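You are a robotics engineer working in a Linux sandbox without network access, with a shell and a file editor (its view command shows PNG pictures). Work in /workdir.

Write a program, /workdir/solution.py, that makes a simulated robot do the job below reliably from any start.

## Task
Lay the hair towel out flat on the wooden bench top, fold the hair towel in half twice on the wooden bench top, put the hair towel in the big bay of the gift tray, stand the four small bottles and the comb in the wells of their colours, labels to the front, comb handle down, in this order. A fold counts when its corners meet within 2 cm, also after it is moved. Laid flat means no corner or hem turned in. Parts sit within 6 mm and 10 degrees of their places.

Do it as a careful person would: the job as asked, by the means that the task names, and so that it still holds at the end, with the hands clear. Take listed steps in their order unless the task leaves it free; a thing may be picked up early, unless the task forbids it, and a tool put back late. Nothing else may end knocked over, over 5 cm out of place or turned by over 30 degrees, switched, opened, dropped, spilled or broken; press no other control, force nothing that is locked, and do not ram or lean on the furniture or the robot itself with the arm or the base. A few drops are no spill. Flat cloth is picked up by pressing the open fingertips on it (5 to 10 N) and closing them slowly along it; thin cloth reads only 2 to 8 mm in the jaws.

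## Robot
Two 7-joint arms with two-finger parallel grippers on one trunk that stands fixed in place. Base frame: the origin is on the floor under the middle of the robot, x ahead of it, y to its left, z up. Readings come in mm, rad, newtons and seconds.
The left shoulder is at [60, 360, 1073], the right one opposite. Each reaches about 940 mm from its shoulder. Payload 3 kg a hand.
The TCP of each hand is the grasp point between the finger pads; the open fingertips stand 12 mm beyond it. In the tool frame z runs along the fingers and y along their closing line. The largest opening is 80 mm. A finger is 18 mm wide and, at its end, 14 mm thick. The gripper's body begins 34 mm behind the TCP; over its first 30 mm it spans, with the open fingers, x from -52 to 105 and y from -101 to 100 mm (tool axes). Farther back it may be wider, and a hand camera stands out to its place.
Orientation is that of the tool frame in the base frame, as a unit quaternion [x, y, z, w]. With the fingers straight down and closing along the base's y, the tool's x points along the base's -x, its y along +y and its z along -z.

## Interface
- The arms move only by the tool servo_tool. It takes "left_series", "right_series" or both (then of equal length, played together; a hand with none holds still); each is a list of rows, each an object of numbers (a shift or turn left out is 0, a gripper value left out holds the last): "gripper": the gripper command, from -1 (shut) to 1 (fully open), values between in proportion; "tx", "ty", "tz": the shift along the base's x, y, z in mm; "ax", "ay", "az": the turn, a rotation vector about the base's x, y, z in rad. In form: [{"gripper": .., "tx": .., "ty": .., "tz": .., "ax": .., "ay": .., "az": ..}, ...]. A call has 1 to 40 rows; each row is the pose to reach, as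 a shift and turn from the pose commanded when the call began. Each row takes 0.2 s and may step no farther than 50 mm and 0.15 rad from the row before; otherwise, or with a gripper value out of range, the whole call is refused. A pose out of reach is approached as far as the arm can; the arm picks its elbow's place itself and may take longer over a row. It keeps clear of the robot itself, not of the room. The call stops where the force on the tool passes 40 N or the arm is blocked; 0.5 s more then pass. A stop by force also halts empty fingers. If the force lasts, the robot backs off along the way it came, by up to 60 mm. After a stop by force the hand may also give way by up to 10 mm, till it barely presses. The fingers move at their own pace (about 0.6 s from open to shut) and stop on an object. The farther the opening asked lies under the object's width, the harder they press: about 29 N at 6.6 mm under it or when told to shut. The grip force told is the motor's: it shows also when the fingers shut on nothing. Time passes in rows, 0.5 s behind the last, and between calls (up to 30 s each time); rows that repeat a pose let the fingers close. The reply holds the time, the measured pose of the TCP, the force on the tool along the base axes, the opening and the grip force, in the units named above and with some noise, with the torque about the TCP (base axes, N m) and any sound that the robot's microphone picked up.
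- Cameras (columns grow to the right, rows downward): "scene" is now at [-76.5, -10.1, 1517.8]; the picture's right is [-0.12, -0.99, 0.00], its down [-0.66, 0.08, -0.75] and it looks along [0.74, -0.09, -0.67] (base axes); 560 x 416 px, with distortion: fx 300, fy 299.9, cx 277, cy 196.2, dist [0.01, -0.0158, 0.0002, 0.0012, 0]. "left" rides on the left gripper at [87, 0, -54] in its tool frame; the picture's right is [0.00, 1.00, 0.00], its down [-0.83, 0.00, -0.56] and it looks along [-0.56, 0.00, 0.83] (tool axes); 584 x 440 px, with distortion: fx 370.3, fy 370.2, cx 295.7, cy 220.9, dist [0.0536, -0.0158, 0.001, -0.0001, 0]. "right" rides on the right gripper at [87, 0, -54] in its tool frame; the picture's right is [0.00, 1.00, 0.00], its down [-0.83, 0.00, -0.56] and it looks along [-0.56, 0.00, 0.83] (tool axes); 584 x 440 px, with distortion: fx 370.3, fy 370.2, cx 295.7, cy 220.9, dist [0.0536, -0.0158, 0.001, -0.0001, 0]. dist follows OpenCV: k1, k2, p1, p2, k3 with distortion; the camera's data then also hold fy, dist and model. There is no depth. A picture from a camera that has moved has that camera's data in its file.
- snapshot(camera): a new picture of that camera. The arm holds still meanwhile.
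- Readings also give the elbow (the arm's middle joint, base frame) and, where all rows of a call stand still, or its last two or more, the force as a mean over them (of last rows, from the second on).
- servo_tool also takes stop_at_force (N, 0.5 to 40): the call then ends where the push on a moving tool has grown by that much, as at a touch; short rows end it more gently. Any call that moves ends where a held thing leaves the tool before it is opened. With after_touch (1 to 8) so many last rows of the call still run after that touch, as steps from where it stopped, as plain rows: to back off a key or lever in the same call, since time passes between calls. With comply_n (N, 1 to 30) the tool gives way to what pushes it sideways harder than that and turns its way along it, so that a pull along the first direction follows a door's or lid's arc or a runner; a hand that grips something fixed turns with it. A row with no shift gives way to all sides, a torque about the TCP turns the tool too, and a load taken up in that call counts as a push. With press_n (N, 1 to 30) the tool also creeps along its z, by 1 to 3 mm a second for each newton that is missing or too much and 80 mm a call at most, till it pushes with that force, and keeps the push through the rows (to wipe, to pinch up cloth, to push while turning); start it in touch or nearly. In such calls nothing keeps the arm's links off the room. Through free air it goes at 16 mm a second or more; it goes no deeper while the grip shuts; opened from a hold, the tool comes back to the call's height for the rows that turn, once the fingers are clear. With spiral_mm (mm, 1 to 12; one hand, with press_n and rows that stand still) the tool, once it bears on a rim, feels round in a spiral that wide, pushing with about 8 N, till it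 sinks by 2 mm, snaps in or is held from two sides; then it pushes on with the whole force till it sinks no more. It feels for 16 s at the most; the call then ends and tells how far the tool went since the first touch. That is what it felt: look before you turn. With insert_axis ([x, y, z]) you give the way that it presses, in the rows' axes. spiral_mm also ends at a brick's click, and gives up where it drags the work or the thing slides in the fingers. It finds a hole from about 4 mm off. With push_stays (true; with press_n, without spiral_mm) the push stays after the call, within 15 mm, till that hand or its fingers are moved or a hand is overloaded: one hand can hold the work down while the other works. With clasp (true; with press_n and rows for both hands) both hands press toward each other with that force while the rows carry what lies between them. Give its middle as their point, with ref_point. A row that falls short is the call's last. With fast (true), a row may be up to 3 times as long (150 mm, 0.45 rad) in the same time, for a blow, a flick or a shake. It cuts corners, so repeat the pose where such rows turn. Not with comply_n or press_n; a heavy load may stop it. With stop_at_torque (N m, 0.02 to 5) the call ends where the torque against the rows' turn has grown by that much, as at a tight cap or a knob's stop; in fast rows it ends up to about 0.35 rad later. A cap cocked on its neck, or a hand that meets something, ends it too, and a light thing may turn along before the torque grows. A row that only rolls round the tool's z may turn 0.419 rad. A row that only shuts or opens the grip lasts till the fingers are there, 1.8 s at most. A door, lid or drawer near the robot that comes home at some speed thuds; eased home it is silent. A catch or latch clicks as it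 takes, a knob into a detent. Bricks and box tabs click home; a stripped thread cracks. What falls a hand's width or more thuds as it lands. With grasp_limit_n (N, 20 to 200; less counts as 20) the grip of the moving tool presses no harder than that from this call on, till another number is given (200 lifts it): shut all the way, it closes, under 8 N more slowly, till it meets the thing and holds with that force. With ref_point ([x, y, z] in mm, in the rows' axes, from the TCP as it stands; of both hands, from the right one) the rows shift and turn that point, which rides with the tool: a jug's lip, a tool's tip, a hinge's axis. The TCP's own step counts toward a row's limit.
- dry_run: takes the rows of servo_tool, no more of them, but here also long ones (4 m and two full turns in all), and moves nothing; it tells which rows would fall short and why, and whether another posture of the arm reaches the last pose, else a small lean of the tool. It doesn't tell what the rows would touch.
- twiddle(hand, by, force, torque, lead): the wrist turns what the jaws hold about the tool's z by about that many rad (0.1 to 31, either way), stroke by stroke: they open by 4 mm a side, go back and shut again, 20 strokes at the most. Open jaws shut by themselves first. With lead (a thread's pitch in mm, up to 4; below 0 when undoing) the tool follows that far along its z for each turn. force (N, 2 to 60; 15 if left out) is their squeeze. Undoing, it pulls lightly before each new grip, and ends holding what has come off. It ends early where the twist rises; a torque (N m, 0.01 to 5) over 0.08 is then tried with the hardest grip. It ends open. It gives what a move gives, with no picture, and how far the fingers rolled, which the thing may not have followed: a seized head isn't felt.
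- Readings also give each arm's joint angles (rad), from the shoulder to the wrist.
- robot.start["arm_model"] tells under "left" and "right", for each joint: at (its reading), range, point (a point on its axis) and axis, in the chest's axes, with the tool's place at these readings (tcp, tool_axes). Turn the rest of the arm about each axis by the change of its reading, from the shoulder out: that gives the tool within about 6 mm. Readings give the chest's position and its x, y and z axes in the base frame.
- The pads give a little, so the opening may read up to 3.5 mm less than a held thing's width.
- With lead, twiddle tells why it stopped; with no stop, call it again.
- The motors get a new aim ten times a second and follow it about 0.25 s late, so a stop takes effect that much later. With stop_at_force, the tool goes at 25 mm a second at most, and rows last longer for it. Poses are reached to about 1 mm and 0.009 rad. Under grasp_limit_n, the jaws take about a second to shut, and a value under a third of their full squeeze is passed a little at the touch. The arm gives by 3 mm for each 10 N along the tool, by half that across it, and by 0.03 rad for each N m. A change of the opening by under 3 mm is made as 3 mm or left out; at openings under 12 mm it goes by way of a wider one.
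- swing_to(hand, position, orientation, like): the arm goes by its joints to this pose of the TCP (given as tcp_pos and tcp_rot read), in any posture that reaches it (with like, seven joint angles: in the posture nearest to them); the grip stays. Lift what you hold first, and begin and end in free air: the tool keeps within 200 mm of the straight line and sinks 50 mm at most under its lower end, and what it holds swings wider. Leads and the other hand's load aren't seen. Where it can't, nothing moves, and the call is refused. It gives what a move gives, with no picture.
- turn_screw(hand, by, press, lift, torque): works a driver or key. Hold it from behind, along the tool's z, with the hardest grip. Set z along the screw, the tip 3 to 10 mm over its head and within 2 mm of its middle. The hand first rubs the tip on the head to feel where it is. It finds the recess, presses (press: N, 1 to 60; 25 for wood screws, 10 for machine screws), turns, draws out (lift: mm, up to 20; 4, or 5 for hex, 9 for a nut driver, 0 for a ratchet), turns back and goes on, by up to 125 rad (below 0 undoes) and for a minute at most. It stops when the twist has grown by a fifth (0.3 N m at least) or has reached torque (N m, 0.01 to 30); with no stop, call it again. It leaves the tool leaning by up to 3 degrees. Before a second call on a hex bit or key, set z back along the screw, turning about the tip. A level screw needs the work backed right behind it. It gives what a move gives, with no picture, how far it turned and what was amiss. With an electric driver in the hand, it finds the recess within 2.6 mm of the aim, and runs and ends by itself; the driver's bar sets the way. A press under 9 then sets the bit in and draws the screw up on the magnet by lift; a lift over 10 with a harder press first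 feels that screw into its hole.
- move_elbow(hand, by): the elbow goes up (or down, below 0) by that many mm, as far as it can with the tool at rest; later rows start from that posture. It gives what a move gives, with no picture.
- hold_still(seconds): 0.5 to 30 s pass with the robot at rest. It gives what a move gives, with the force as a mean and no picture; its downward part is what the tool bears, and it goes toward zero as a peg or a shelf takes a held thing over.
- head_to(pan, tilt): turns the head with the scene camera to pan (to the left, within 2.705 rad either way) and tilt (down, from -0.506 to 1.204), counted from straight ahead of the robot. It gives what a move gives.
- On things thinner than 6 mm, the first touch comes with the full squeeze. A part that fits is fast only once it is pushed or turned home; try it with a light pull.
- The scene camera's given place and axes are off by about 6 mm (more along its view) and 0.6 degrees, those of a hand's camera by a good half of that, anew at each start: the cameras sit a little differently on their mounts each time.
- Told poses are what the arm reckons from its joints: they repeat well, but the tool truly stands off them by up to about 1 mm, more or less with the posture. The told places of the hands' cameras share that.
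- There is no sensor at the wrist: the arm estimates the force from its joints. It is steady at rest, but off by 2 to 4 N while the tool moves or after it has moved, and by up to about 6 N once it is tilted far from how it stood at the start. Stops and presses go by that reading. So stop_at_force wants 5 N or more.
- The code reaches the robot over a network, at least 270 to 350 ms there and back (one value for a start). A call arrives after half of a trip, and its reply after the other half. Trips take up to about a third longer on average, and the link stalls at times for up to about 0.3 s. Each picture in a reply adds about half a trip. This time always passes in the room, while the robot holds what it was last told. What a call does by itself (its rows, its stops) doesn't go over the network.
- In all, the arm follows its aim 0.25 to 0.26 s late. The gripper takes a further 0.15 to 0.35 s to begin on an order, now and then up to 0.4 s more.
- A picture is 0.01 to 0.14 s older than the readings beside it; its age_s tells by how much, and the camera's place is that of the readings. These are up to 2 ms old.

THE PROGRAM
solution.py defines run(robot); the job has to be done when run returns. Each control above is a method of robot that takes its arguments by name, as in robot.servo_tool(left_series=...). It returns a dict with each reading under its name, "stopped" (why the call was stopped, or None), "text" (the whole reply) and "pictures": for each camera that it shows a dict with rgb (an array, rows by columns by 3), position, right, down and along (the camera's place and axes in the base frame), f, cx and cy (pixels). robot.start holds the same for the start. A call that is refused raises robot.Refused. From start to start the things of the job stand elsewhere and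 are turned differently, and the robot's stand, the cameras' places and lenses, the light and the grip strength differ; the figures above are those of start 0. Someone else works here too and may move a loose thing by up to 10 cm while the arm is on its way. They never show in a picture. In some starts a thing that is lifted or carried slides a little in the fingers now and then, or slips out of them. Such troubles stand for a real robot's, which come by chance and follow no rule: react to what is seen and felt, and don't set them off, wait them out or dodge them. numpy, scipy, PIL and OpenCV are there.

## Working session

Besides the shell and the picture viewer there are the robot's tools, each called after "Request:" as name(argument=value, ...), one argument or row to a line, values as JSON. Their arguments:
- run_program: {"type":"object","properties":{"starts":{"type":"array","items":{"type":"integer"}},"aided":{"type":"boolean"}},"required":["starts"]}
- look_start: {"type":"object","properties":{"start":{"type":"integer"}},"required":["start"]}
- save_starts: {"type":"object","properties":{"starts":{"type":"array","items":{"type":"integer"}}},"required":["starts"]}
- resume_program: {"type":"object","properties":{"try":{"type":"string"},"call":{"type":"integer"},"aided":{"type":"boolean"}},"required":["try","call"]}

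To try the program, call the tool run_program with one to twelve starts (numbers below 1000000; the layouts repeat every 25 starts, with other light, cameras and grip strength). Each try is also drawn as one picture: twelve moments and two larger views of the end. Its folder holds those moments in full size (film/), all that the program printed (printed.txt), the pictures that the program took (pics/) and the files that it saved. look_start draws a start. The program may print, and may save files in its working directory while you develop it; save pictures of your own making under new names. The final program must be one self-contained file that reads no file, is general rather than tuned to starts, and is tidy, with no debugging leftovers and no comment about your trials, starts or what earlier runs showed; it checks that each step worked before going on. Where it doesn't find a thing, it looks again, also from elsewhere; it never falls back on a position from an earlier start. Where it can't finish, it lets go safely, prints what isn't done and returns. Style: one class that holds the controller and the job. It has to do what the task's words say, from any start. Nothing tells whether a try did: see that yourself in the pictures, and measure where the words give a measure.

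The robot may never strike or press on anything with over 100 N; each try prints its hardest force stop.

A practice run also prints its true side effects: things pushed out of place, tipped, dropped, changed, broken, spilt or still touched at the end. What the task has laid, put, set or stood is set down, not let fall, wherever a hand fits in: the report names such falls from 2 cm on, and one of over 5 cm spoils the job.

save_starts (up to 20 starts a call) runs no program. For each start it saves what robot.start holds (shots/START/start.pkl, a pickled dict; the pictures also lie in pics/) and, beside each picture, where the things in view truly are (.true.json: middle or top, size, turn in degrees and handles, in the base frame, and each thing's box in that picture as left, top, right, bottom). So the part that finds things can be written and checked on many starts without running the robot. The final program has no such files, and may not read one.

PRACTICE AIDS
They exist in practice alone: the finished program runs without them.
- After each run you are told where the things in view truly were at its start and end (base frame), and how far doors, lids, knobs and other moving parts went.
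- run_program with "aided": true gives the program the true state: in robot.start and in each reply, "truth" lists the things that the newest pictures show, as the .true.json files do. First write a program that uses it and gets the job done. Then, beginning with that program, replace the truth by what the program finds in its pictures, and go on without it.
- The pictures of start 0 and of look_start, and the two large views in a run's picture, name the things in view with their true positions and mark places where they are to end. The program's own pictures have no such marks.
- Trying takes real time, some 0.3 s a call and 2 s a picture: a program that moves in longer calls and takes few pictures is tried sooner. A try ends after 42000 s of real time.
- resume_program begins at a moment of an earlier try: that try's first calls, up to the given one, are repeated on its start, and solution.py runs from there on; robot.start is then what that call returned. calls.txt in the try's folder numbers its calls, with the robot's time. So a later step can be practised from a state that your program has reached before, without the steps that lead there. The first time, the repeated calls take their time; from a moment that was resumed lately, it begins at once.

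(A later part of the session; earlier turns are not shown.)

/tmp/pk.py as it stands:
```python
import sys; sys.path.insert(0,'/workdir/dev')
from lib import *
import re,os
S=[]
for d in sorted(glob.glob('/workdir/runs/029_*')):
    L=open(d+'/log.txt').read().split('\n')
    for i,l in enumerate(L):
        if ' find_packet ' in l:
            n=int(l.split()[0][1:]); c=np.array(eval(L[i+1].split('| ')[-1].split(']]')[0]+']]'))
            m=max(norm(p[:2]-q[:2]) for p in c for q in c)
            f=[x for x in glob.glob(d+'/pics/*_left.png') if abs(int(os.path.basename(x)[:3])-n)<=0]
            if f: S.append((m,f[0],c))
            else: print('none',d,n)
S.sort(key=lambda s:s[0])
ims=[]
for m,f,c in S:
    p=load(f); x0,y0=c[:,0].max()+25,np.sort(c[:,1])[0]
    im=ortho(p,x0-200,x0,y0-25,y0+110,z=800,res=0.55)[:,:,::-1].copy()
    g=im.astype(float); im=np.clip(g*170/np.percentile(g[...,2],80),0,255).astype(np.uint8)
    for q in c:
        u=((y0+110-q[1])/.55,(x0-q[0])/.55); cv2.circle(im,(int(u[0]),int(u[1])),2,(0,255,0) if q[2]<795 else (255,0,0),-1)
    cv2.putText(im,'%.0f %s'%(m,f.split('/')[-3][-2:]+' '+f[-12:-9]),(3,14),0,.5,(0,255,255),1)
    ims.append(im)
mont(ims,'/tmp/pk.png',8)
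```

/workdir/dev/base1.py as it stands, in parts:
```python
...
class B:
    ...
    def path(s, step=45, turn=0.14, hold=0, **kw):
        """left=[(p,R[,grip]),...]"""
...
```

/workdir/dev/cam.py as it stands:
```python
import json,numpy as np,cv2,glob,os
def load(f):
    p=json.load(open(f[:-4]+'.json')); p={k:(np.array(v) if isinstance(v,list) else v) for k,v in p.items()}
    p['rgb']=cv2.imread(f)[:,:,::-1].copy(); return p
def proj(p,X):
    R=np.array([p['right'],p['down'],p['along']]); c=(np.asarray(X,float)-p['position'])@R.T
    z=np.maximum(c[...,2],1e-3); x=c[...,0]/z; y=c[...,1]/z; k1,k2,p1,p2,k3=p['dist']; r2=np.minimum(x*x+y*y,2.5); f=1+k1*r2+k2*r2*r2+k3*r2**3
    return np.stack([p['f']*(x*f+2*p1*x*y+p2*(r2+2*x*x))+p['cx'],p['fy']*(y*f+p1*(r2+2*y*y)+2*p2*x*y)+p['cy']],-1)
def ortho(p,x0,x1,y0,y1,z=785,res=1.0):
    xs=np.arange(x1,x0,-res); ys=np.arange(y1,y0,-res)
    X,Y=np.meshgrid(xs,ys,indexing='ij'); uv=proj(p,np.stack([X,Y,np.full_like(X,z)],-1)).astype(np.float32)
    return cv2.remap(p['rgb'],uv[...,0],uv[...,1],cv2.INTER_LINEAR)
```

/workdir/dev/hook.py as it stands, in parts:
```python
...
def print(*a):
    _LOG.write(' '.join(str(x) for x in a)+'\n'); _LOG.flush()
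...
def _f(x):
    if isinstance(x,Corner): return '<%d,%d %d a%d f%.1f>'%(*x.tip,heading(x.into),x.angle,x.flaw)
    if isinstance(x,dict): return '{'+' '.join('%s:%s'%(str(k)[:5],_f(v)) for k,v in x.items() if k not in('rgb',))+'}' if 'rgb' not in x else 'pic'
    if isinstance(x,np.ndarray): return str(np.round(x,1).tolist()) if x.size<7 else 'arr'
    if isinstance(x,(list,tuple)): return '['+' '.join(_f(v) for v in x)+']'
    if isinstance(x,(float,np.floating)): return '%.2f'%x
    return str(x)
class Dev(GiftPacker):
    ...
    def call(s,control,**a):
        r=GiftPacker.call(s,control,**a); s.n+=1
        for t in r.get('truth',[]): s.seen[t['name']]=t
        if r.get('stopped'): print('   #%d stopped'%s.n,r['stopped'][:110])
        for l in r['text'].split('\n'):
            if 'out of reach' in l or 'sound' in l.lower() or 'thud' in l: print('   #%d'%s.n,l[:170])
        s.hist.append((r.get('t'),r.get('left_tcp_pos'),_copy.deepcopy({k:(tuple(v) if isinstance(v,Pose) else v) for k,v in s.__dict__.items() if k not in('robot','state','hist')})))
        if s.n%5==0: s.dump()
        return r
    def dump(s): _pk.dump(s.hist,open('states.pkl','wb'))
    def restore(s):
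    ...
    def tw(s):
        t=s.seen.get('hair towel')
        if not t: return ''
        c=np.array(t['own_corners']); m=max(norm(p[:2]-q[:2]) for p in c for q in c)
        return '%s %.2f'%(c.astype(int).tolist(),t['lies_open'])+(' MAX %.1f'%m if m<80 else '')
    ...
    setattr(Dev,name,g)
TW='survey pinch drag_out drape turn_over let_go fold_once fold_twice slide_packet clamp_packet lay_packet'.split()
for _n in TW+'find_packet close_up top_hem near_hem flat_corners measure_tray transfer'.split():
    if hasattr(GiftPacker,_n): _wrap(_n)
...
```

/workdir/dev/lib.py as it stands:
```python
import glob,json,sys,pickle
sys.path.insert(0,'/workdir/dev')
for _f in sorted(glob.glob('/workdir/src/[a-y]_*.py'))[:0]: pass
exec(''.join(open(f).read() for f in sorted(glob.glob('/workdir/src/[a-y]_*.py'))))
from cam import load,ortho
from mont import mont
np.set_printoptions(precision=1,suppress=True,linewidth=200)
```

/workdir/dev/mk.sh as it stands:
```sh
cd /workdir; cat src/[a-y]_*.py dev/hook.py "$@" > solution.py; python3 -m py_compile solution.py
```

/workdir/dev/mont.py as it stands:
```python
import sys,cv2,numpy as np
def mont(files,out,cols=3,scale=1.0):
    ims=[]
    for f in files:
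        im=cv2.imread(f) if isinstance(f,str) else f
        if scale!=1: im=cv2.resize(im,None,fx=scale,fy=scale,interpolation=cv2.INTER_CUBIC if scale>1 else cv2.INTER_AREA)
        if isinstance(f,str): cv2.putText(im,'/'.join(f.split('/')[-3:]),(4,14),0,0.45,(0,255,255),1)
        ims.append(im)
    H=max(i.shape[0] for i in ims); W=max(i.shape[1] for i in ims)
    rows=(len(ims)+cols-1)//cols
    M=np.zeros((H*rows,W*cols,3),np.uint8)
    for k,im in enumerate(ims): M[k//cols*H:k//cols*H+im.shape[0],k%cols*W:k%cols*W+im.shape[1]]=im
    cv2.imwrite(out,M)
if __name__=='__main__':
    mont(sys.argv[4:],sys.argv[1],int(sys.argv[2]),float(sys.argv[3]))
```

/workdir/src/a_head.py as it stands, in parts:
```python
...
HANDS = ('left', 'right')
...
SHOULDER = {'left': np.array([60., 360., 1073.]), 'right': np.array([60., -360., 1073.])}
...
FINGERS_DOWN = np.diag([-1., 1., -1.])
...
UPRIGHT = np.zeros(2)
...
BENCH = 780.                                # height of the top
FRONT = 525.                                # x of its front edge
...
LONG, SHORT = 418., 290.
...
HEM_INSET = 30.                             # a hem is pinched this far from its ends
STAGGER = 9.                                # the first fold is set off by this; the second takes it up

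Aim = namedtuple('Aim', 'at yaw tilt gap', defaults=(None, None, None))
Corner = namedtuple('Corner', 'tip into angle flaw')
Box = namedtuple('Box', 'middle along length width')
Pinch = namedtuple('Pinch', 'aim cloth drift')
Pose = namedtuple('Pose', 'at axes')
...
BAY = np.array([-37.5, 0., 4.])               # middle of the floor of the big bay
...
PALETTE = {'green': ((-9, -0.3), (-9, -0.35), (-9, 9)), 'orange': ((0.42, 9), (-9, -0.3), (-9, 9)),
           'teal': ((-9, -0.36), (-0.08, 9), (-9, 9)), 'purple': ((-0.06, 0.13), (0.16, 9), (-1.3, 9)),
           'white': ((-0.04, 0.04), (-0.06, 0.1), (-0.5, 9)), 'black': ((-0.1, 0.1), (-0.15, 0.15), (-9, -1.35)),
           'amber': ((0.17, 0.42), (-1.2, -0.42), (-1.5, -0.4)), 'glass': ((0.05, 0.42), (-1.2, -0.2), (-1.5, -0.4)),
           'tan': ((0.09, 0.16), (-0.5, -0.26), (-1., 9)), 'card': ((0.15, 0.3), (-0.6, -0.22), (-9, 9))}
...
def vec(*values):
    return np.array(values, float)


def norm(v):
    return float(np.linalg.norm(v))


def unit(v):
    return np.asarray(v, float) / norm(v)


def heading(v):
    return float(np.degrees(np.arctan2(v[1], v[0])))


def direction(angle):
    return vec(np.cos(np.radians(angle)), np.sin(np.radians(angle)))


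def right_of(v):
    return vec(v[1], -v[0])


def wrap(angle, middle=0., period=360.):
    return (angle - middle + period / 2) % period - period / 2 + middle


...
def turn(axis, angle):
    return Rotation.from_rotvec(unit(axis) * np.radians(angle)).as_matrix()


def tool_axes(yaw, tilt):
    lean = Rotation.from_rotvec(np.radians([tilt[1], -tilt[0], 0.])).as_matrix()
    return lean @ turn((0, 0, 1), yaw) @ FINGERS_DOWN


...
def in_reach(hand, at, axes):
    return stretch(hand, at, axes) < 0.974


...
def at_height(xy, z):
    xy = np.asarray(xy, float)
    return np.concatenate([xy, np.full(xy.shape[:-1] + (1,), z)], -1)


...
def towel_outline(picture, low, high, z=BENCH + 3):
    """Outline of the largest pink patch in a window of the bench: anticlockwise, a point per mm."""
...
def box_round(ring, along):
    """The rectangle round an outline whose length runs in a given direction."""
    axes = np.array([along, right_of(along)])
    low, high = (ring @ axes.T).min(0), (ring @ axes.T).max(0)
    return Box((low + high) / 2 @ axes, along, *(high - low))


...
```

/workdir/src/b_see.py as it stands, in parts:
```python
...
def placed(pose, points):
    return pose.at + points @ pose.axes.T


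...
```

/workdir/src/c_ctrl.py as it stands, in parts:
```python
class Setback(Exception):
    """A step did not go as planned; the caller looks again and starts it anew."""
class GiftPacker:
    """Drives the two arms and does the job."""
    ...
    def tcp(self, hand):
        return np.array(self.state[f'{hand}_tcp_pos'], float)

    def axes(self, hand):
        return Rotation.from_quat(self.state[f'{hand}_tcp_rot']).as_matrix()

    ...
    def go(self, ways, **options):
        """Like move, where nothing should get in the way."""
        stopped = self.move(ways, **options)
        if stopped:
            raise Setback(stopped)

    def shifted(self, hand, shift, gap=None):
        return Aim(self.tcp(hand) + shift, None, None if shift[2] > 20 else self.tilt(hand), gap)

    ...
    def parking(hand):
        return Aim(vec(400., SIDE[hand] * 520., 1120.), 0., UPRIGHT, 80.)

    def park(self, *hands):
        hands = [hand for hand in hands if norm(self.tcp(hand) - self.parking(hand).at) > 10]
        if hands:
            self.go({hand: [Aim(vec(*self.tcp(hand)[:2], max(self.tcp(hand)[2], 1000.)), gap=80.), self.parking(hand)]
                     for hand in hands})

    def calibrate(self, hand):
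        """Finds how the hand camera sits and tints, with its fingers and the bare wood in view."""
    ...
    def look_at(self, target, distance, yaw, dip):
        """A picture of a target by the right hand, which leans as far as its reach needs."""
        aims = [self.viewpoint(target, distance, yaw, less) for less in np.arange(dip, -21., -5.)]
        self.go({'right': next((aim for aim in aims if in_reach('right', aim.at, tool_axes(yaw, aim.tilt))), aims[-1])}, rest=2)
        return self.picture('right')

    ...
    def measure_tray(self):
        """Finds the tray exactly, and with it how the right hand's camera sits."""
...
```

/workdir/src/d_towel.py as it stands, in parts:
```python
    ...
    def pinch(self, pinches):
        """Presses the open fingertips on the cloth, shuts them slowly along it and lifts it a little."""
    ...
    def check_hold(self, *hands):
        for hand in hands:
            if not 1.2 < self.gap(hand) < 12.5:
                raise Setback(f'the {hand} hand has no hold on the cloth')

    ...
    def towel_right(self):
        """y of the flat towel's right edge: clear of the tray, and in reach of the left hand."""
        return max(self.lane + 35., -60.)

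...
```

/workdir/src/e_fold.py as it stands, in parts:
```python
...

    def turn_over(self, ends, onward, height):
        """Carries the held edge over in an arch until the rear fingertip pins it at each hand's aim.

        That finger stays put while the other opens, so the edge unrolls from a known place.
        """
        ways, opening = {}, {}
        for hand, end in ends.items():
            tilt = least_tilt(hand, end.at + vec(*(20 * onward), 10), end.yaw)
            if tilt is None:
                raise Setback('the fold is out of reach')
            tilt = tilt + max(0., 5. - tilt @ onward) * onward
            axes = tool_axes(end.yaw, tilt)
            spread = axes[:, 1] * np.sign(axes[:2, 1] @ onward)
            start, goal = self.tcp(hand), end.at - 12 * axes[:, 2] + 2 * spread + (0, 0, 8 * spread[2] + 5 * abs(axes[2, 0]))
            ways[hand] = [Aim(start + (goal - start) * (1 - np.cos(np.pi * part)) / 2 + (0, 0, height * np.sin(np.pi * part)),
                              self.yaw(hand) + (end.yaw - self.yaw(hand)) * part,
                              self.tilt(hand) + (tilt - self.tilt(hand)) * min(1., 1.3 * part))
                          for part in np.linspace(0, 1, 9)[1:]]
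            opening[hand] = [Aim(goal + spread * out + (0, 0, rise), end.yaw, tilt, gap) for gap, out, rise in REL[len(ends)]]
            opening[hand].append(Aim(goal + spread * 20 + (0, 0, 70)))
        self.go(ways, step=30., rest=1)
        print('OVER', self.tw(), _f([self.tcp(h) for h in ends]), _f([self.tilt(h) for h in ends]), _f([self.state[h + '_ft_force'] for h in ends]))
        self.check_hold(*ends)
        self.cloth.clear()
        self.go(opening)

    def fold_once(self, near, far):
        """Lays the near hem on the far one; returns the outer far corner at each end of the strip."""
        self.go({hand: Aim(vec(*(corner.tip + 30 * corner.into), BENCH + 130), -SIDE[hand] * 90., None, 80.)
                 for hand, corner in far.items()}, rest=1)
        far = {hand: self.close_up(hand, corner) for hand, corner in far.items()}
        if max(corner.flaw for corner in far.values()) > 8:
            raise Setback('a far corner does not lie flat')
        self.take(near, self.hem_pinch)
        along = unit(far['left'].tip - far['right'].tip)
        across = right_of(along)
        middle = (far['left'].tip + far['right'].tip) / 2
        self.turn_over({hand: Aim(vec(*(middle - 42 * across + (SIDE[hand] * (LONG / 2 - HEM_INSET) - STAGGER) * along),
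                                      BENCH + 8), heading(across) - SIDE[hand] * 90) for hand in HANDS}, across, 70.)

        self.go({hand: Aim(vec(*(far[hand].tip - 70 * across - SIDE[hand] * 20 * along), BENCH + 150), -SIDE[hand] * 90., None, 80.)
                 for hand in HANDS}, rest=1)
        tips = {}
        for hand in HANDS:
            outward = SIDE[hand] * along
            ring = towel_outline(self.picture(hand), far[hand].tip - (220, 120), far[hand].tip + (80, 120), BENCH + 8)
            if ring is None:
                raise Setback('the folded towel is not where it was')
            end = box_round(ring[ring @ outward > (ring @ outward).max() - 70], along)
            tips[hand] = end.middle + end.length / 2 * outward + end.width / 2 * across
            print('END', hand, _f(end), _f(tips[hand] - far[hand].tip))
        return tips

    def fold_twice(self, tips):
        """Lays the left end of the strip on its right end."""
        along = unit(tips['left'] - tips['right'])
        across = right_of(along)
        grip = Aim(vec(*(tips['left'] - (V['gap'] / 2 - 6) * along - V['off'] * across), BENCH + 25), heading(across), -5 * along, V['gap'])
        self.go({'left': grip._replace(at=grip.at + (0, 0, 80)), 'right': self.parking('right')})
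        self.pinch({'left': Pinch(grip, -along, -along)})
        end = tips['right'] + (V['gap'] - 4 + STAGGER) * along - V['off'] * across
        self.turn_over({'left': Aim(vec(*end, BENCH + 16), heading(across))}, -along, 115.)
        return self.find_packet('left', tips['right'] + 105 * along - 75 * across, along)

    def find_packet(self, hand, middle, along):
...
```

View /tmp/m.png

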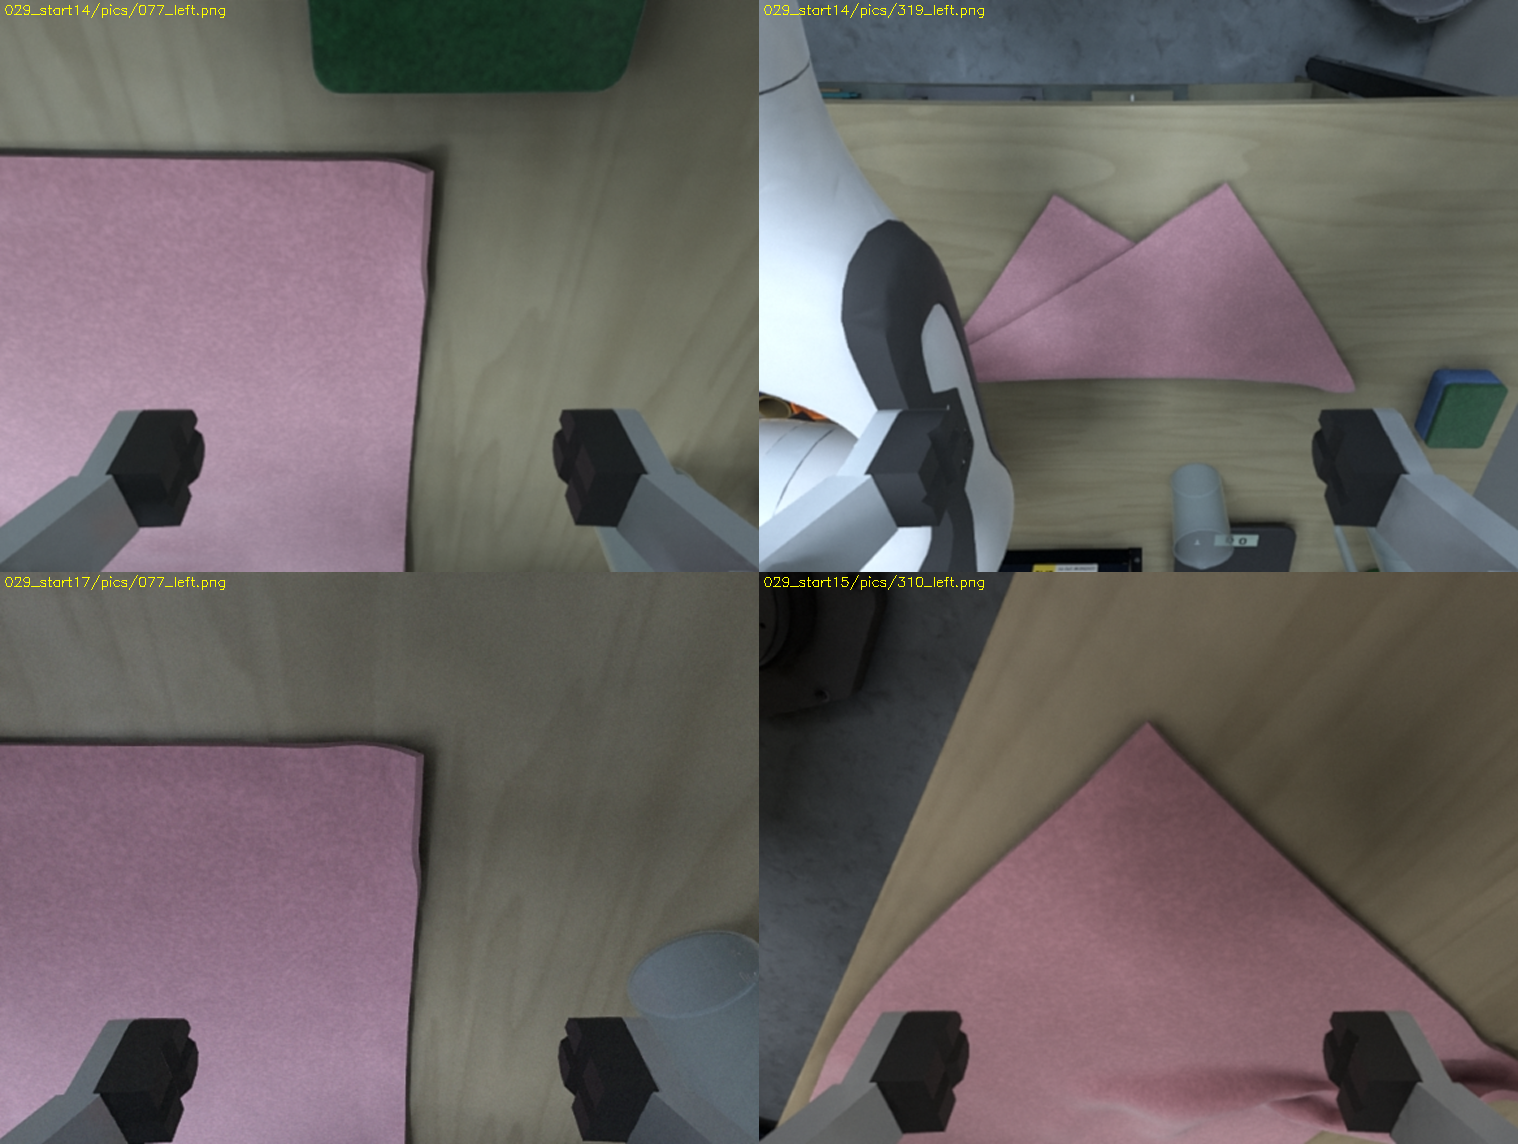

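```bash
cd /workdir && cat >> dev/lib.py <<'E'
import os
def picof(d,n):
    calls=[l.split() for l in open(d+'/calls.txt') if l[0].isdigit()]
    snaps=[int(c[0]) for c in calls if 'snapshot' in c]
    files=sorted((f for f in glob.glob(d+'/pics/*.png') if not os.path.basename(f).startswith('000')),key=lambda f:int(os.path.basename(f).split('_')[0]))
    return files[snaps.index(n)-len(snaps)]
E
sed -i 's/f=\[x for x in glob.*$/f=[picof(d,n)]/' /tmp/pk.py; python3 /tmp/pk.py
```

```text
(no output)
```

View /tmp/pk.png

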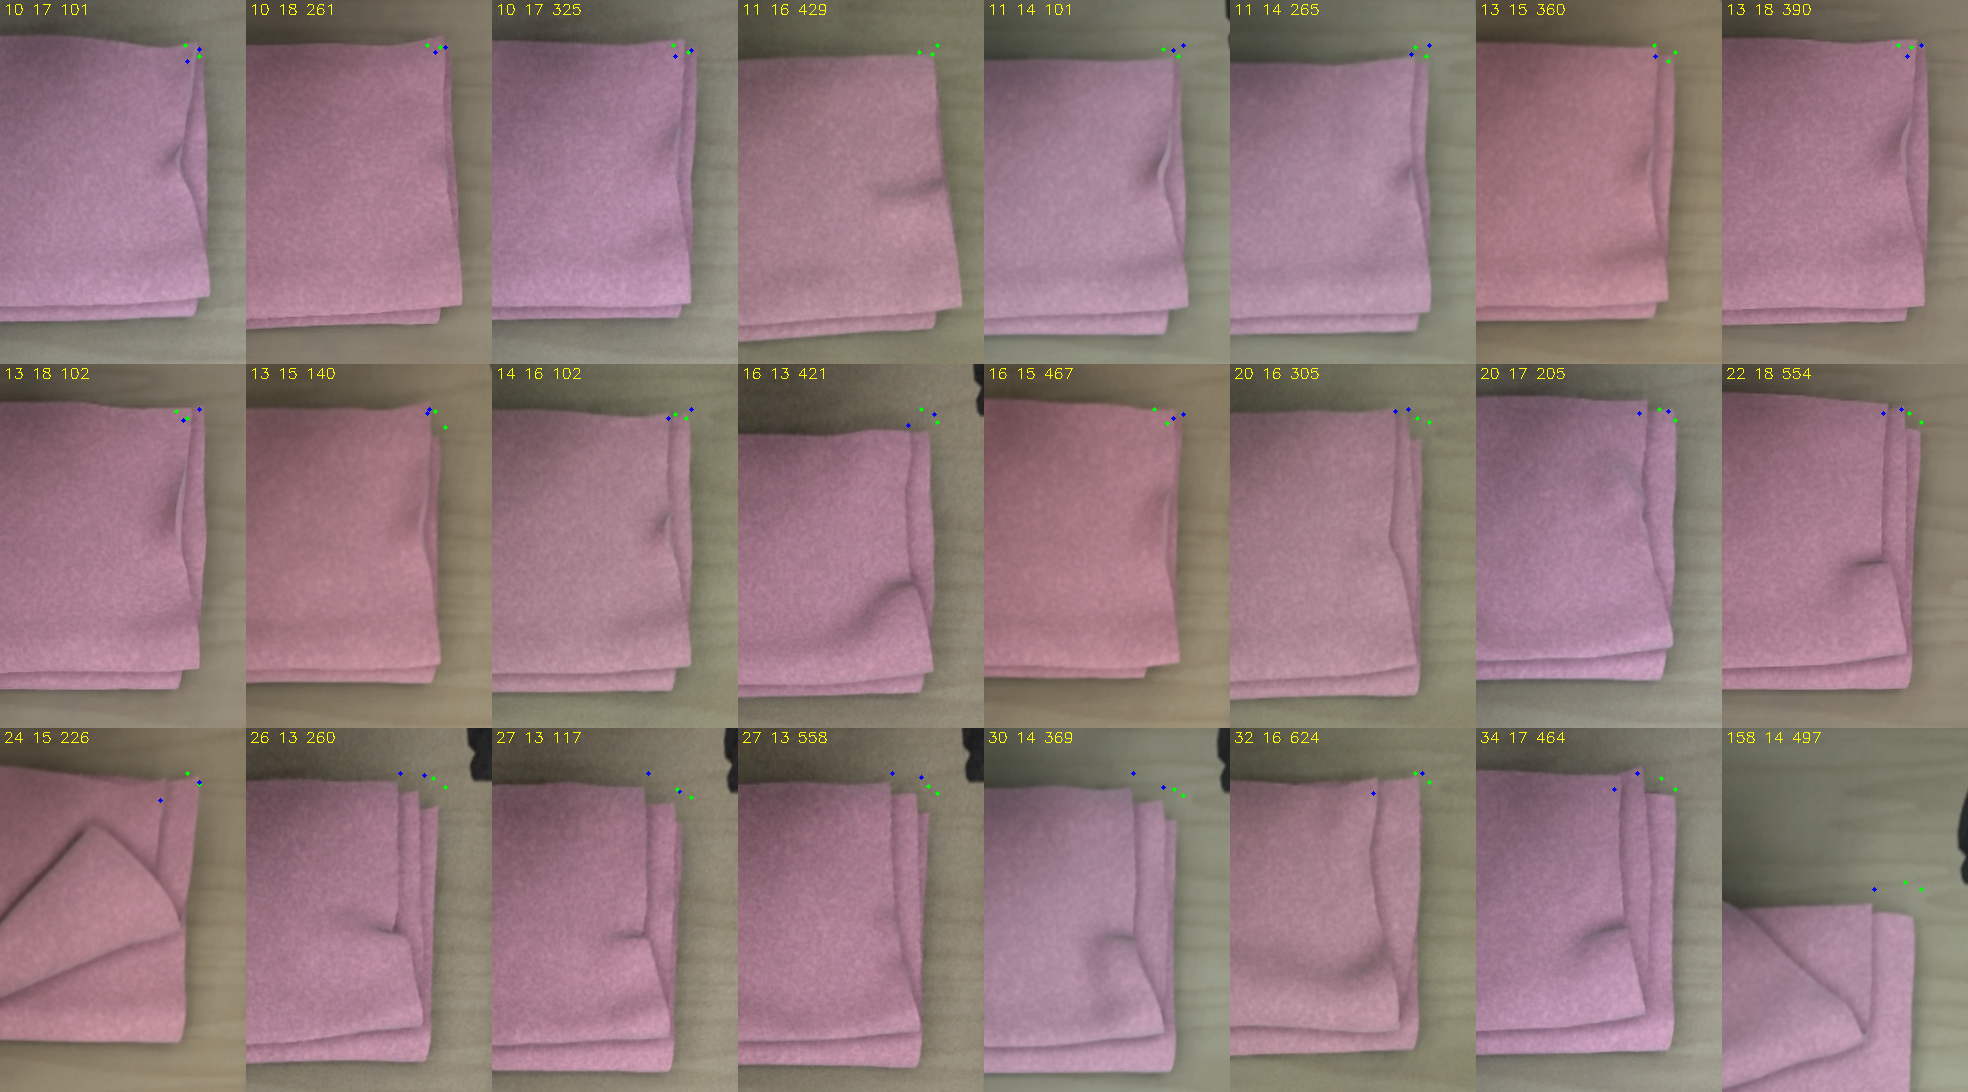

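```bash
cd /workdir && for r in 020 021 022; do echo == $r; cat runs/${r}_start13/log.txt 2>/dev/null | cut -c1-260 | head -24; done; python3 dev/mont.py /tmp/m.png 3 0.9 $(ls runs/022_start13/pics/*.png | tail -6)
```

```text
== 020
mv {'r': [791, -64, 902]}   t 133.5 w 79.6 76.0 wall 2
mv {'r': [790, -64, 812]}   t 134.9 w 79.6 76.0 wall 4
shut [[792.0, -26.0, 803.0]] 139.1 ([[842, -84, 783], [827, -49, 841], [815, -68, 792], [821, -61, 797]], 0.24, 841.0) w 79.6 10.4 g 0.1 37.1 F [0.5, -0.3, -2.5] [-1.5, -4.3, 8.6]
gaps rel [[-15, 35, 59], [-27, 16, 9], [-21, 23, 14]] max 38.1
mv {'r': [488, -239, 1024]} [(7, 0)]  t 145.2 w 79.6 10.1 wall 51
hang ([[543, -290, 817], [503, -199, 1063], [528, -204, 1014], [522, -206, 1010]], 0.12, 1063.0) w 79.6 10.1 g 0.1 35.3 F [-0.6, 0.8, -0.3] [-1.1, -1.3, -1.8]
gaps rel [[-40, 91, 246], [-15, 86, 197], [-21, 84, 193]] max 99.4
mv {'r': [715, -240, 828]}   t 150.0 w 79.6 10.1 wall 78
laid ([[589, -282, 786], [729, -200, 869], [756, -206, 820], [749, -207, 815]], 0.23, 869.0) w 79.6 10.1 g 0.1 35.9 F [0.3, 0.7, -1.6] [-1.5, -1.5, 0.9]
gaps rel [[140, 82, 83], [167, 76, 34], [160, 75, 29]] max 183.5
mv {'r': [735, -240, 830]}   t 152.2 w 79.6 70.4 wall 90
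open ([[604, -281, 786], [767, -190, 840], [795, -195, 824], [791, -199, 787]], 0.26, 847.0) w 79.6 70.4 g 0.1 0.0 F [0.5, -0.2, -0.6] [-0.2, -1.5, -1.1]
gaps rel [[163, 91, 54], [191, 86, 38], [187, 82, 1]] max 209.5
mv {'r': [741, -240, 920]}   t 154.2 w 79.6 70.4 wall 97
mv {'l': [501, 470, 1050], 'r': [597, -280, 974]}   t 157.2 w 79.6 80.0 wall 100
top ([[604, -281, 786], [786, -192, 819], [795, -183, 819], [791, -199, 787]], 0.27, 830.0) w 79.6 80.0 g 0.0 0.0 F [0.0, 0.9, -0.8] [-0.1, 0.0, 0.2]
gaps rel [[182, 89, 33], [191, 98, 33], [187, 82, 1]] max 214.7
== 021
gaps rel [[1, -2, 22], [8, -20, 11], [9, 0, 6]] max 21.5
mv {'l': [780, 9, 899], 'r': [450, -350, 1100]}   t 135.7 w 69.6 80.0 wall 3
mv {'l': [781, 10, 817]}   t 136.9 w 69.6 80.0 wall 5
pressed [781.   10.  807.8] ([[841, -80, 783], [842, -82, 806], [849, -99, 794], [850, -80, 789]], 0.27, 824.0) w 69.6 80.0 g 0.1 0.0 F [-0.4, 2.3, 2.2] [-1.1, -0.1, -0.6]
gaps rel [[1, -2, 23], [8, -19, 11], [9, 0, 6]] max 20.6
mv {'l': [679, 60, 808]}   t 143.4 w 69.6 80.0 wall 28
turned ([[593, -7, 783], [591, -6, 806], [574, -15, 793], [593, -15, 789]], 0.27, 822.0) w 69.6 80.0 g 0.1 0.1 F [2.5, -0.1, 2.3] [-1.0, 0.0, -1.0]
gaps rel [[-2, 1, 23], [-19, -8, 10], [0, -8, 6]] max 20.6
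mv {'l': [586, 61, 808]}   t 146.2 w 69.6 80.0 wall 38
dragged ([[500, -4, 778], [496, -4, 804], [479, -12, 788], [499, -13, 786]], 0.26, 820.0) w 69.6 80.0 g 0.1 0.0 F [1.7, 1.3, 1.3] [-0.7, -0.5, -0.7]
gaps rel [[-4, 0, 26], [-21, -8, 10], [-1, -9, 8]] max 22.5
mv {'l': [585, 60, 899]}   t 148.1 w 69.6 80.0 wall 44
mv {'l': [499, 470, 1050], 'r': [520, 19, 975]}   t 151.0 w 79.6 80.0 wall 45
top ([[499, -4, 777], [493, -4, 803], [478, -12, 787], [497, -12, 786]], 0.27, 818.0) w 79.6 80.0 g 0.1 0.1 F [-1.3, 0.7, -0.1] [-0.3, -1.1, -0.4]
gaps rel [[-6, 0, 26], [-21, -8, 10], [-2, -8, 9]] max 22.5
== 022
gaps rel [[-6, 0, 26], [-21, -8, 10], [-2, -8, 9]] max 22.5
mv {'r': [511, 47, 800]}   t 156.0 w 79.6 80.0 wall 3
J [-0.068, -0.258, -0.169, 2.41, -0.051, 0.99, -0.99] [0.981, 0.592, -0.197, 2.07, -1.806, 0.494, 0.958]
gaps rel [[-6, 0, 26], [-21, -8, 10], [-2, -8, 9]] max 22.5
shut ([[498, 0, 789], [507, -1, 825], [482, -9, 809], [499, -9, 795]], 0.26, 825.0) w 79.6 8.7 g 0.1 40.3 F [0.0, 0.5, 0.1] [-0.4, -0.5, 0.9]
gaps rel [[9, -1, 36], [-16, -9, 20], [1, -9, 6]] max 26.2
mv {'r': [770, -252, 1020]}   t 163.9 w 79.6 8.5 wall 35
hang ([[750, -296, 1019], [799, -292, 1035], [768, -309, 1048], [766, -309, 1023]], 0.08, 1048.0) w 79.6 8.5 g 0.0 39.9 F [1.0, 1.2, -0.5] [-1.1, -0.6, -1.2]
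gaps rel [[49, 4, 16], [18, -13, 29], [16, -13, 4]] max 49.2
J [-0.068, -0.258, -0.169, 2.41, -0.051, 0.991, -0.99] [0.035, 0.585, 0.157, 1.37, -0.098, 1.187, -1.365]
mv {'r': [585, -252, 822]}   t 168.1 w 79.6 8.5 wall 54
laid ([[569, -298, 815], [596, -301, 843], [566, -309, 843], [570, -308, 821]], 0.25, 845.0) w 79.6 8.5 g 0.1 40.0 F [-0.3, 1.4, 0.3] [-0.2, -1.6, 0.6]
gaps rel [[27, -3, 28], [-3, -11, 28], [1, -10, 6]] max 31.0
J [-0.068, -0.258, -0.169, 2.41, -0.051, 0.991, -0.99] [0.176, 0.382, -0.016, 2.409, -0.354, 0.103, -1.059]
mv {'r': [572, -252, 827]}   t 170.4 w 79.6 39.5 wall 65
open ([[546, -300, 802], [556, -303, 832], [535, -306, 825], [545, -307, 812]], 0.25, 836.0) w 79.6 39.5 g 0.0 0.1 F [0.6, 1.9, 0.2] [-0.6, -1.4, -0.9]
gaps rel [[10, -3, 30], [-11, -6, 23], [-1, -7, 10]] max 21.2
mv {'r': [554, -252, 900]}   t 172.2 w 79.6 39.5 wall 72
mv {'l': [500, 470, 1050], 'r': [598, -281, 975]}   t 175.1 w 79.6 79.5 wall 75
top ([[542, -301, 787], [551, -307, 820], [537, -311, 822], [542, -309, 800]], 0.26, 822.0) w 79.6 79.5 g 0.0 0.1 F [0.5, -0.4, -1.8] [-1.9, -1.9, -0.2]
gaps rel [[9, -6, 33], [-5, -10, 35], [0, -8, 13]] max 14.6
```

View /tmp/m.png

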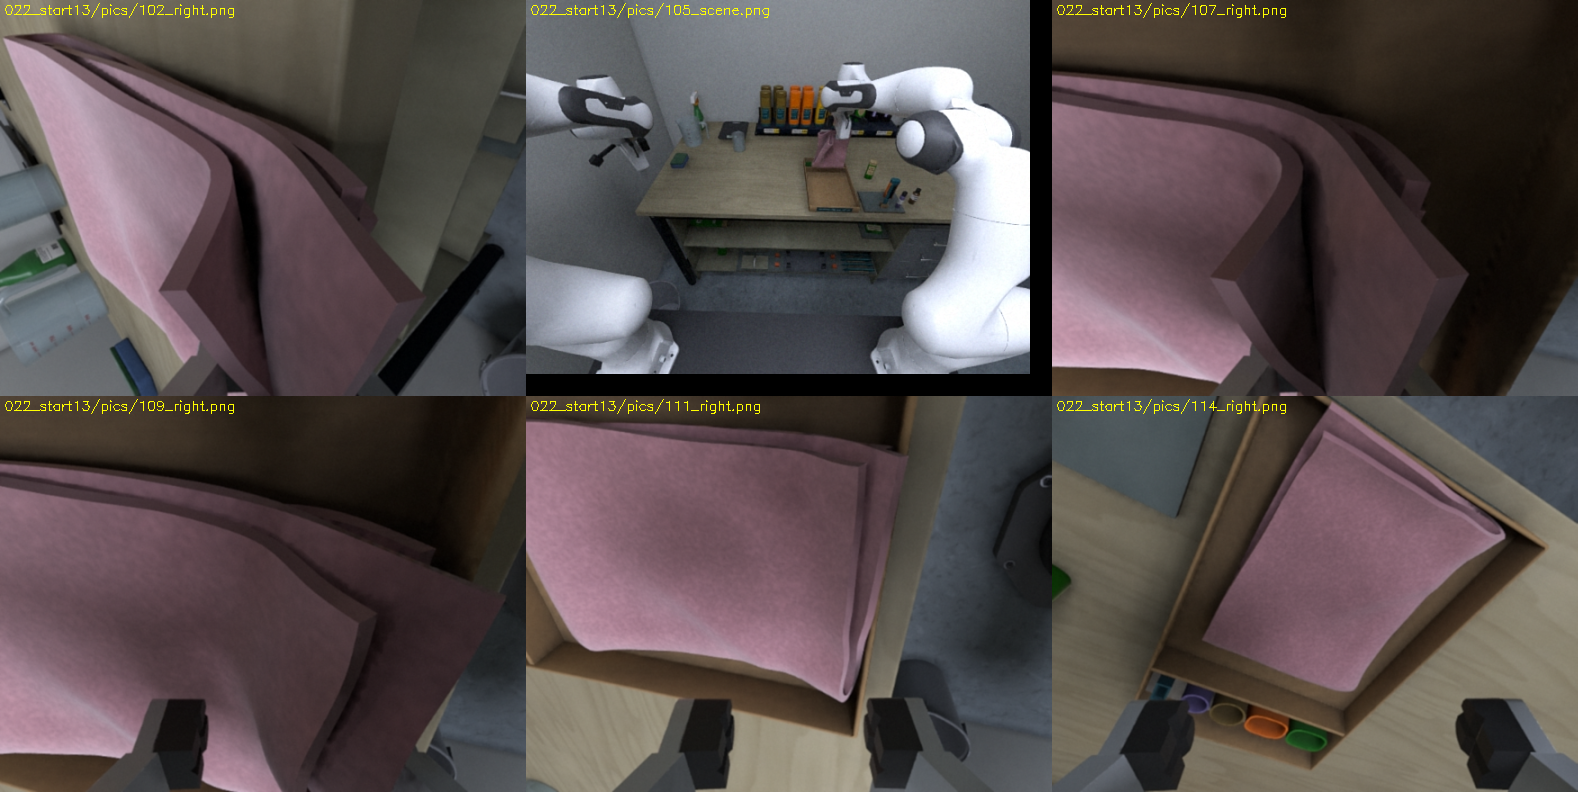

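```bash
cd /workdir && cp -r src /tmp/src_036 && python3 - <<'E'
import re
s=open('src/e_fold.py').read()
s=s.replace("def turn_over(self, ends, onward, height):","def turn_over(self, ends, onward, height, release):")
s=s.replace("in REL[len(ends)]]","in release]")
s=s.replace("""        print('OVER', self.tw(), _f([self.tcp(h) for h in ends]), _f([self.tilt(h) for h in ends]), _f([self.state[h + '_ft_force'] for h in ends]))\n""","")
s=s.replace("for hand in HANDS}, across, 70.)","for hand in HANDS}, across, 70., HEM_RELEASE)")
s=s[:s.index("    def fold_twice")]+'''    def fold_twice(self, tips):
        """Lays the left end of the strip on its right end; returns where the packet should now be."""
        along = unit(tips['left'] - tips['right'])
        across = right_of(along)
        grip = Aim(vec(*(tips['left'] - 17 * along - 63 * across), BENCH + 25), heading(across), -5 * along, 46.)
        self.go({'left': grip._replace(at=grip.at + (0, 0, 80)), 'right': self.parking('right')})
        self.pinch({'left': Pinch(grip, -along, -along)})
        end = tips['right'] + (42 + STAGGER) * along - 63 * across
        self.turn_over({'left': Aim(vec(*end, BENCH + 16), heading(across))}, -along, 115., END_RELEASE)
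        return Box(tips['right'] + LONG / 4 * along - SHORT / 4 * across, along, LONG / 2, SHORT / 2)
'''
open('src/e_fold.py','w').write(s)
s=open('src/a_head.py').read()
s=s.replace("""second takes it up
""","""second takes it up
OVERHANG = 38.                              # of the folded towel over the bench's edge, to be gripped there
# Letting go of a folded edge, row by row: the gap, how far the hand has gone on, and how far up.
HEM_RELEASE = [(gap, gap / 2 - 2, 0) for gap in (16, 16, 24, 32, 40, 48, 56, 60, 60, 60, 60)] + [(60, 28, 30)]
END_RELEASE = [(16, 4, 0)] * 4 + [(80, on, 0) for on in (16, 28, 36, 36, 36, 36)] + [(80, 36, 30)]
""")
open('src/a_head.py','w').write(s)
E
cat > src/f_bay.py <<'E'

    # ------------------------------------------------------------ laying the towel in the tray

    def find_packet(self, guess, floor=BENCH):
        """The twice folded towel, seen from its open end: the rectangle round it, and what is wrong with its folds."""
        self.park('left')
        picture = self.look_at(vec(*(guess.middle - 30 * guess.along), floor + 18), 340., heading(guess.along), 5.)
        ring = towel_outline(picture, guess.middle - 240, guess.middle + 240, floor + 14)
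        if ring is None:
            raise Setback('the folded towel is not where it was')
        angle = wrap(cv2.minAreaRect(ring.astype(np.float32))[2], heading(guess.along), 90.)
        packet = box_round(ring, direction(angle))
        if abs(packet.length - 212) > 22 or abs(packet.width - 158) > 22:
            raise Setback('the towel is not folded evenly')
        return packet, None

    def slide(self, hand, packet, middle, angle, height):
        """Rests the open fingertips on the folded towel and slides it to a place and a heading."""
        swing = angle - heading(packet.along)
        places = packet.middle + np.arange(0, 60, 3)[:, None] * unit(SHOULDER[hand][:2] - packet.middle)
        start = next((at for at in at_height(places, height) if in_reach(hand, at, FINGERS_DOWN)), None)
        if start is None:
            raise Setback('the folded towel is out of reach')
        end = vec(*middle, height) + turn((0, 0, 1), swing) @ (start - vec(*packet.middle, height))
        self.park(*set(HANDS) - {hand})
        self.go({hand: [Aim(start + (0, 0, 70), -swing / 2, None, 70.), Aim(start + (0, 0, 14), tilt=UPRIGHT)]})
        self.go({hand: [Aim(start, tilt=UPRIGHT)] * 2 + [Aim((start + end) / 2, swing / 2, UPRIGHT), Aim(end, tilt=UPRIGHT)]},
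                step=12., swing=5., rest=1)
        self.go({hand: [self.shifted(hand, vec(0, 0, 15)), self.shifted(hand, vec(0, 0, 90))]})
        return packet._replace(middle=middle, along=direction(angle))

    def bring_to_edge(self, packet):
        """Turns the folded towel's open end to the robot and draws it out over the bench's edge."""
        for attempt in range(4):
            middle = vec(FRONT - OVERHANG + packet.length / 2, np.clip(packet.middle[1], self.lane + 170, self.lane + 300))
            packet, _ = self.find_packet(self.slide('left', packet, middle, 0., BENCH + 27.5 - attempt))
            if abs(packet.middle[0] - packet.length / 2 - FRONT + OVERHANG) < 9 and abs(heading(packet.along)) < 7:
                return packet
        raise Setback('the folded towel does not follow the fingers')

    def lay_in_bay(self, packet):
        """Grips all four layers of the overhanging end, and lays the towel in the bay, its spine first."""
        y = packet.middle[1] - 22
        tilt = vec(48., 0.)
        grip = Aim(vec(FRONT - 5, y, BENCH + 12) - 12 * tool_axes(90., tilt)[:, 2], 90., tilt, 80.)
        self.go({'right': [Aim(vec(FRONT - 55, y, 920.), 90., UPRIGHT, 80.)]
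                 + [grip._replace(at=grip.at + shift) for shift in ((-50, 0, 40), (-45, 0, 0), (0, 0, 0))]}, step=30., rest=1)
        self.call('servo_tool', right_series=[{'gripper': -1.}] * 2, grasp_limit_n=60.)
        self.cloth['right'] = -90.
        self.check_hold('right')

        yaw = heading(self.tray.axes[:, 0])
        end = BAY[0] - packet.length / 2 + (FRONT - packet.middle[0] + packet.length / 2) + 1
        way = [Aim(placed(self.tray, vec(end + x, -12, z)), 90 + yaw, lean * direction(yaw))
               for x, z, lean in ((160, 240, 12), (135, 185, 12), (90, 120, 12), (40, 65, 12), (0, 42, 12))]
        self.go({'right': [grip._replace(at=grip.at + (5, 0, 50), gap=None), Aim(vec(570., y, 950.), 90., vec(20., 0.)),
                           Aim(vec(650., y, 1030.), 90., UPRIGHT), way[0]._replace(tilt=None)]}, step=35., rest=2)
        self.check_hold('right')
        self.go({'right': way[1:]}, step=25.)
        self.cloth.clear()
        self.go({'right': [Aim(placed(self.tray, vec(end - 13, -12, 48)), tilt=way[-1].tilt, gap=40.)] * 3
                 + [Aim(placed(self.tray, vec(end - 30, -12, 120)), tilt=UPRIGHT)]}, step=25.)
        return packet._replace(middle=placed(self.tray, BAY)[:2], along=direction(yaw))

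    def settle_in_bay(self, packet):
        """Brings the folded towel to the middle of the bay; tells what is wrong with its folds."""
        middle, angle = placed(self.tray, BAY)[:2], heading(self.tray.axes[:, 0])
        for attempt in range(3):
            packet, fault = self.find_packet(packet, BENCH + BAY[2])
            if attempt == 2 or (norm(packet.middle - middle) < 6 and abs(heading(packet.along) - angle) < 5):
                return fault
            packet = self.slide('right', packet, middle, angle, BENCH + BAY[2] + 27.5 - attempt)
E
python3 - <<'E'
s=open('/workdir/dev/hook.py').read()
s=s.replace("slide_packet clamp_packet lay_packet","slide lay_in_bay find_packet").replace("TW+'find_packet close_up","TW+'close_up")
s=s.replace("    def dump(s)","""    def picture(s,camera):
        s.last=GiftPacker.picture(s,camera); return s.last
    def keep(s,name,**k):
        p={a:b for a,b in s.last.items() if a not in PALETTE}; p['rgb']=cv2.imencode('.png',p['rgb'])[1]
        _pk.dump(dict(pic=p,truth=s.seen,**k),open('%s_%03d.pk'%(name,s.n),'wb'))
    def dump(s)""")
s=s.replace("if k not in('robot','state','hist')","if k not in('robot','state','hist','last')")
s+='''
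_fp=Dev.find_packet
def _fp2(s,g,floor=BENCH):
    try: return _fp(s,g,floor)
    finally: s.keep('packet',guess=tuple(g),floor=floor)
Dev.find_packet=_fp2
'''
open('/workdir/dev/hook.py','w').write(s)
E
cat > dev/r3.py <<'E'
def run(robot):
    j=Dev(robot)
    for t in robot.start.get('truth',[]): j.seen[t['name']]=t
    j.restore(); j.park('left')
    j.calibrate('right'); j.measure_tray()
    try:
        p,f=j.find_packet(Box(vec(768,j.towel_right()+105),vec(0,1),209,145))
        j.settle_in_bay(j.lay_in_bay(j.bring_to_edge(p)))
    finally: j.dump()
    j.park('right')
E
sh dev/mk.sh dev/r3.py
```

```text
(no output)
```

Request:
resume_program(
  try="029_start14",
  call=77,
  aided=true,
)

```text
start 14: the program crashed; ended at 201 s after 1 calls; force stops 0; side effects: none; picture: runs/037_start14/film.png
truly, at the start (base frame, mm): hair towel middle [720.0, 21.0, 810.0], its own corners [[825.0, 66.0, 783.0], [696.0, -3.0, 784.0], [613.0, 92.0, 784.0], [845.0, -1.0, 783.0]], 19% lying open; wooden bench top top [770.0, -250.0, 780.0], turned -90.0 degrees; big bay of the gift tray top [667.0, -340.0, 784.0], turned -90.0 degrees; mini shampoo middle [583.0, -699.0, 833.0], turned 94.0 degrees; mini conditioner middle [628.0, -595.0, 841.0], turned -105.0 degrees; hair oil middle [658.0, -494.0, 829.0], turned -117.0 degrees; hair serum middle [568.0, -615.0, 833.0], turned -90.0 degrees; comb middle [568.0, -559.0, 855.0], turned -90.0 degrees
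truly, at the end (base frame, mm): hair towel middle [770.0, 43.0, 792.0], its own corners [[839.0, -57.0, 789.0], [845.0, -60.0, 798.0], [842.0, -54.0, 803.0], [843.0, -49.0, 784.0]], 27% lying open; wooden bench top top [770.0, -250.0, 780.0], turned -90.0 degrees; big bay of the gift tray top [667.0, -340.0, 784.0], turned -90.0 degrees; mini shampoo middle [583.0, -699.0, 833.0], turned 94.0 degrees; mini conditioner middle [628.0, -595.0, 841.0], turned -105.0 degrees; hair oil middle [658.0, -494.0, 829.0], turned -117.0 degrees; hair serum middle [568.0, -615.0, 833.0], turned -90.0 degrees; comb middle [568.0, -559.0, 855.0], turned -90.0 degrees; kit board middle [600.0, -555.0, 795.0], turned -90.0 degrees
truly, parts that move: flip lid turns from 0 (shut) to 165 (open) degrees: 0 at the start, 0 to 0 on the way, 0 at the end; kitchen scale tare button slides from 0 (shut) to 2 (open) mm: -0 at the start, -0 to -0 on the way, -0 at the end; flip lid turns from 0 (shut) to 165 (open) degrees: 0 at the start, 0 to 0 on the way, 0 at the end; flip lid turns from 0 (shut) to 165 (open) degrees: 0 at the start, 0 to 0 on the way, 0 at the end; flip lid turns from 0 (shut) to 165 (open) degrees: 0 at the start, 0 to 0 on the way, 0 at the end; flip lid turns from 0 (shut) to 165 (open) degrees: 0 at the start, 0 to 0 on the way, 0 at the end; flip lid turns from 0 (shut) to 165 (open) degrees: 0 at the start, 0 to 0 on the way, 0 at the end
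Traceback (most recent call last):
  File "solution.py", line 1575, in run
    j.calibrate('right'); j.measure_tray()
    ~~~~~~~~~~~^^^^^^^^^
  File "solution.py", line 852, in calibrate
    y = self.lane + (y if hand == 'right' else 560. - y)
        ^^^^^^^^^
  File "solution.py", line 900, in lane
    return max(placed(self.tray, TRAY / 2 * (end, 1, 0))[1] for end in (-1, 1))
  File "solution.py", line 900, in <genexpr>
    return max(placed(self.tray, TRAY / 2 * (end, 1, 0))[1] for end in (-1, 1))
               ~~~~~~^^^^^^^^^^^^^^^^^^^^^^^^^^^^^^^^^^^
  File "solution.py", line 354, in placed
    return pose.at + points @ pose.axes.T
           ^^^^^^^
AttributeError: 'NoneType' object has no attribute 'at'
```

```bash
cd /workdir && sed -i "s/    j.restore(); j.park('left')/    j.glance_at_tray()/" dev/r3.py && sh dev/mk.sh dev/r3.py
```

```text
(no output)
```

Request:
resume_program(
  try="029_start14",
  call=77,
  aided=true,
)

```text
start 14: the program ran to its end; ended at 295 s after 37 calls; force stops 0; side effects: none; picture: runs/038_start14/film.png
truly, at the start (base frame, mm): hair towel middle [720.0, 21.0, 810.0], its own corners [[825.0, 66.0, 783.0], [696.0, -3.0, 784.0], [613.0, 92.0, 784.0], [845.0, -1.0, 783.0]], 19% lying open; wooden bench top top [770.0, -250.0, 780.0], turned -90.0 degrees; big bay of the gift tray top [667.0, -340.0, 784.0], turned -90.0 degrees; mini shampoo middle [583.0, -699.0, 833.0], turned 94.0 degrees; mini conditioner middle [628.0, -595.0, 841.0], turned -105.0 degrees; hair oil middle [658.0, -494.0, 829.0], turned -117.0 degrees; hair serum middle [568.0, -615.0, 833.0], turned -90.0 degrees; comb middle [568.0, -559.0, 855.0], turned -90.0 degrees
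truly, at the end (base frame, mm): hair towel middle [665.0, -340.0, 797.0], its own corners [[574.0, -408.0, 794.0], [577.0, -414.0, 799.0], [583.0, -412.0, 806.0], [557.0, -410.0, 791.0]], 26% lying open; wooden bench top top [770.0, -250.0, 780.0], turned -90.0 degrees; big bay of the gift tray top [667.0, -340.0, 784.0], turned -90.0 degrees; mini shampoo middle [583.0, -699.0, 833.0], turned 94.0 degrees; mini conditioner middle [628.0, -595.0, 841.0], turned -105.0 degrees; hair oil middle [658.0, -494.0, 829.0], turned -117.0 degrees; hair serum middle [568.0, -615.0, 833.0], turned -90.0 degrees; comb middle [568.0, -559.0, 855.0], turned -90.0 degrees; kit board middle [600.0, -555.0, 795.0], turned -90.0 degrees
truly, parts that move: flip lid turns from 0 (shut) to 165 (open) degrees: 0 at the start, 0 to 0 on the way, 0 at the end
```

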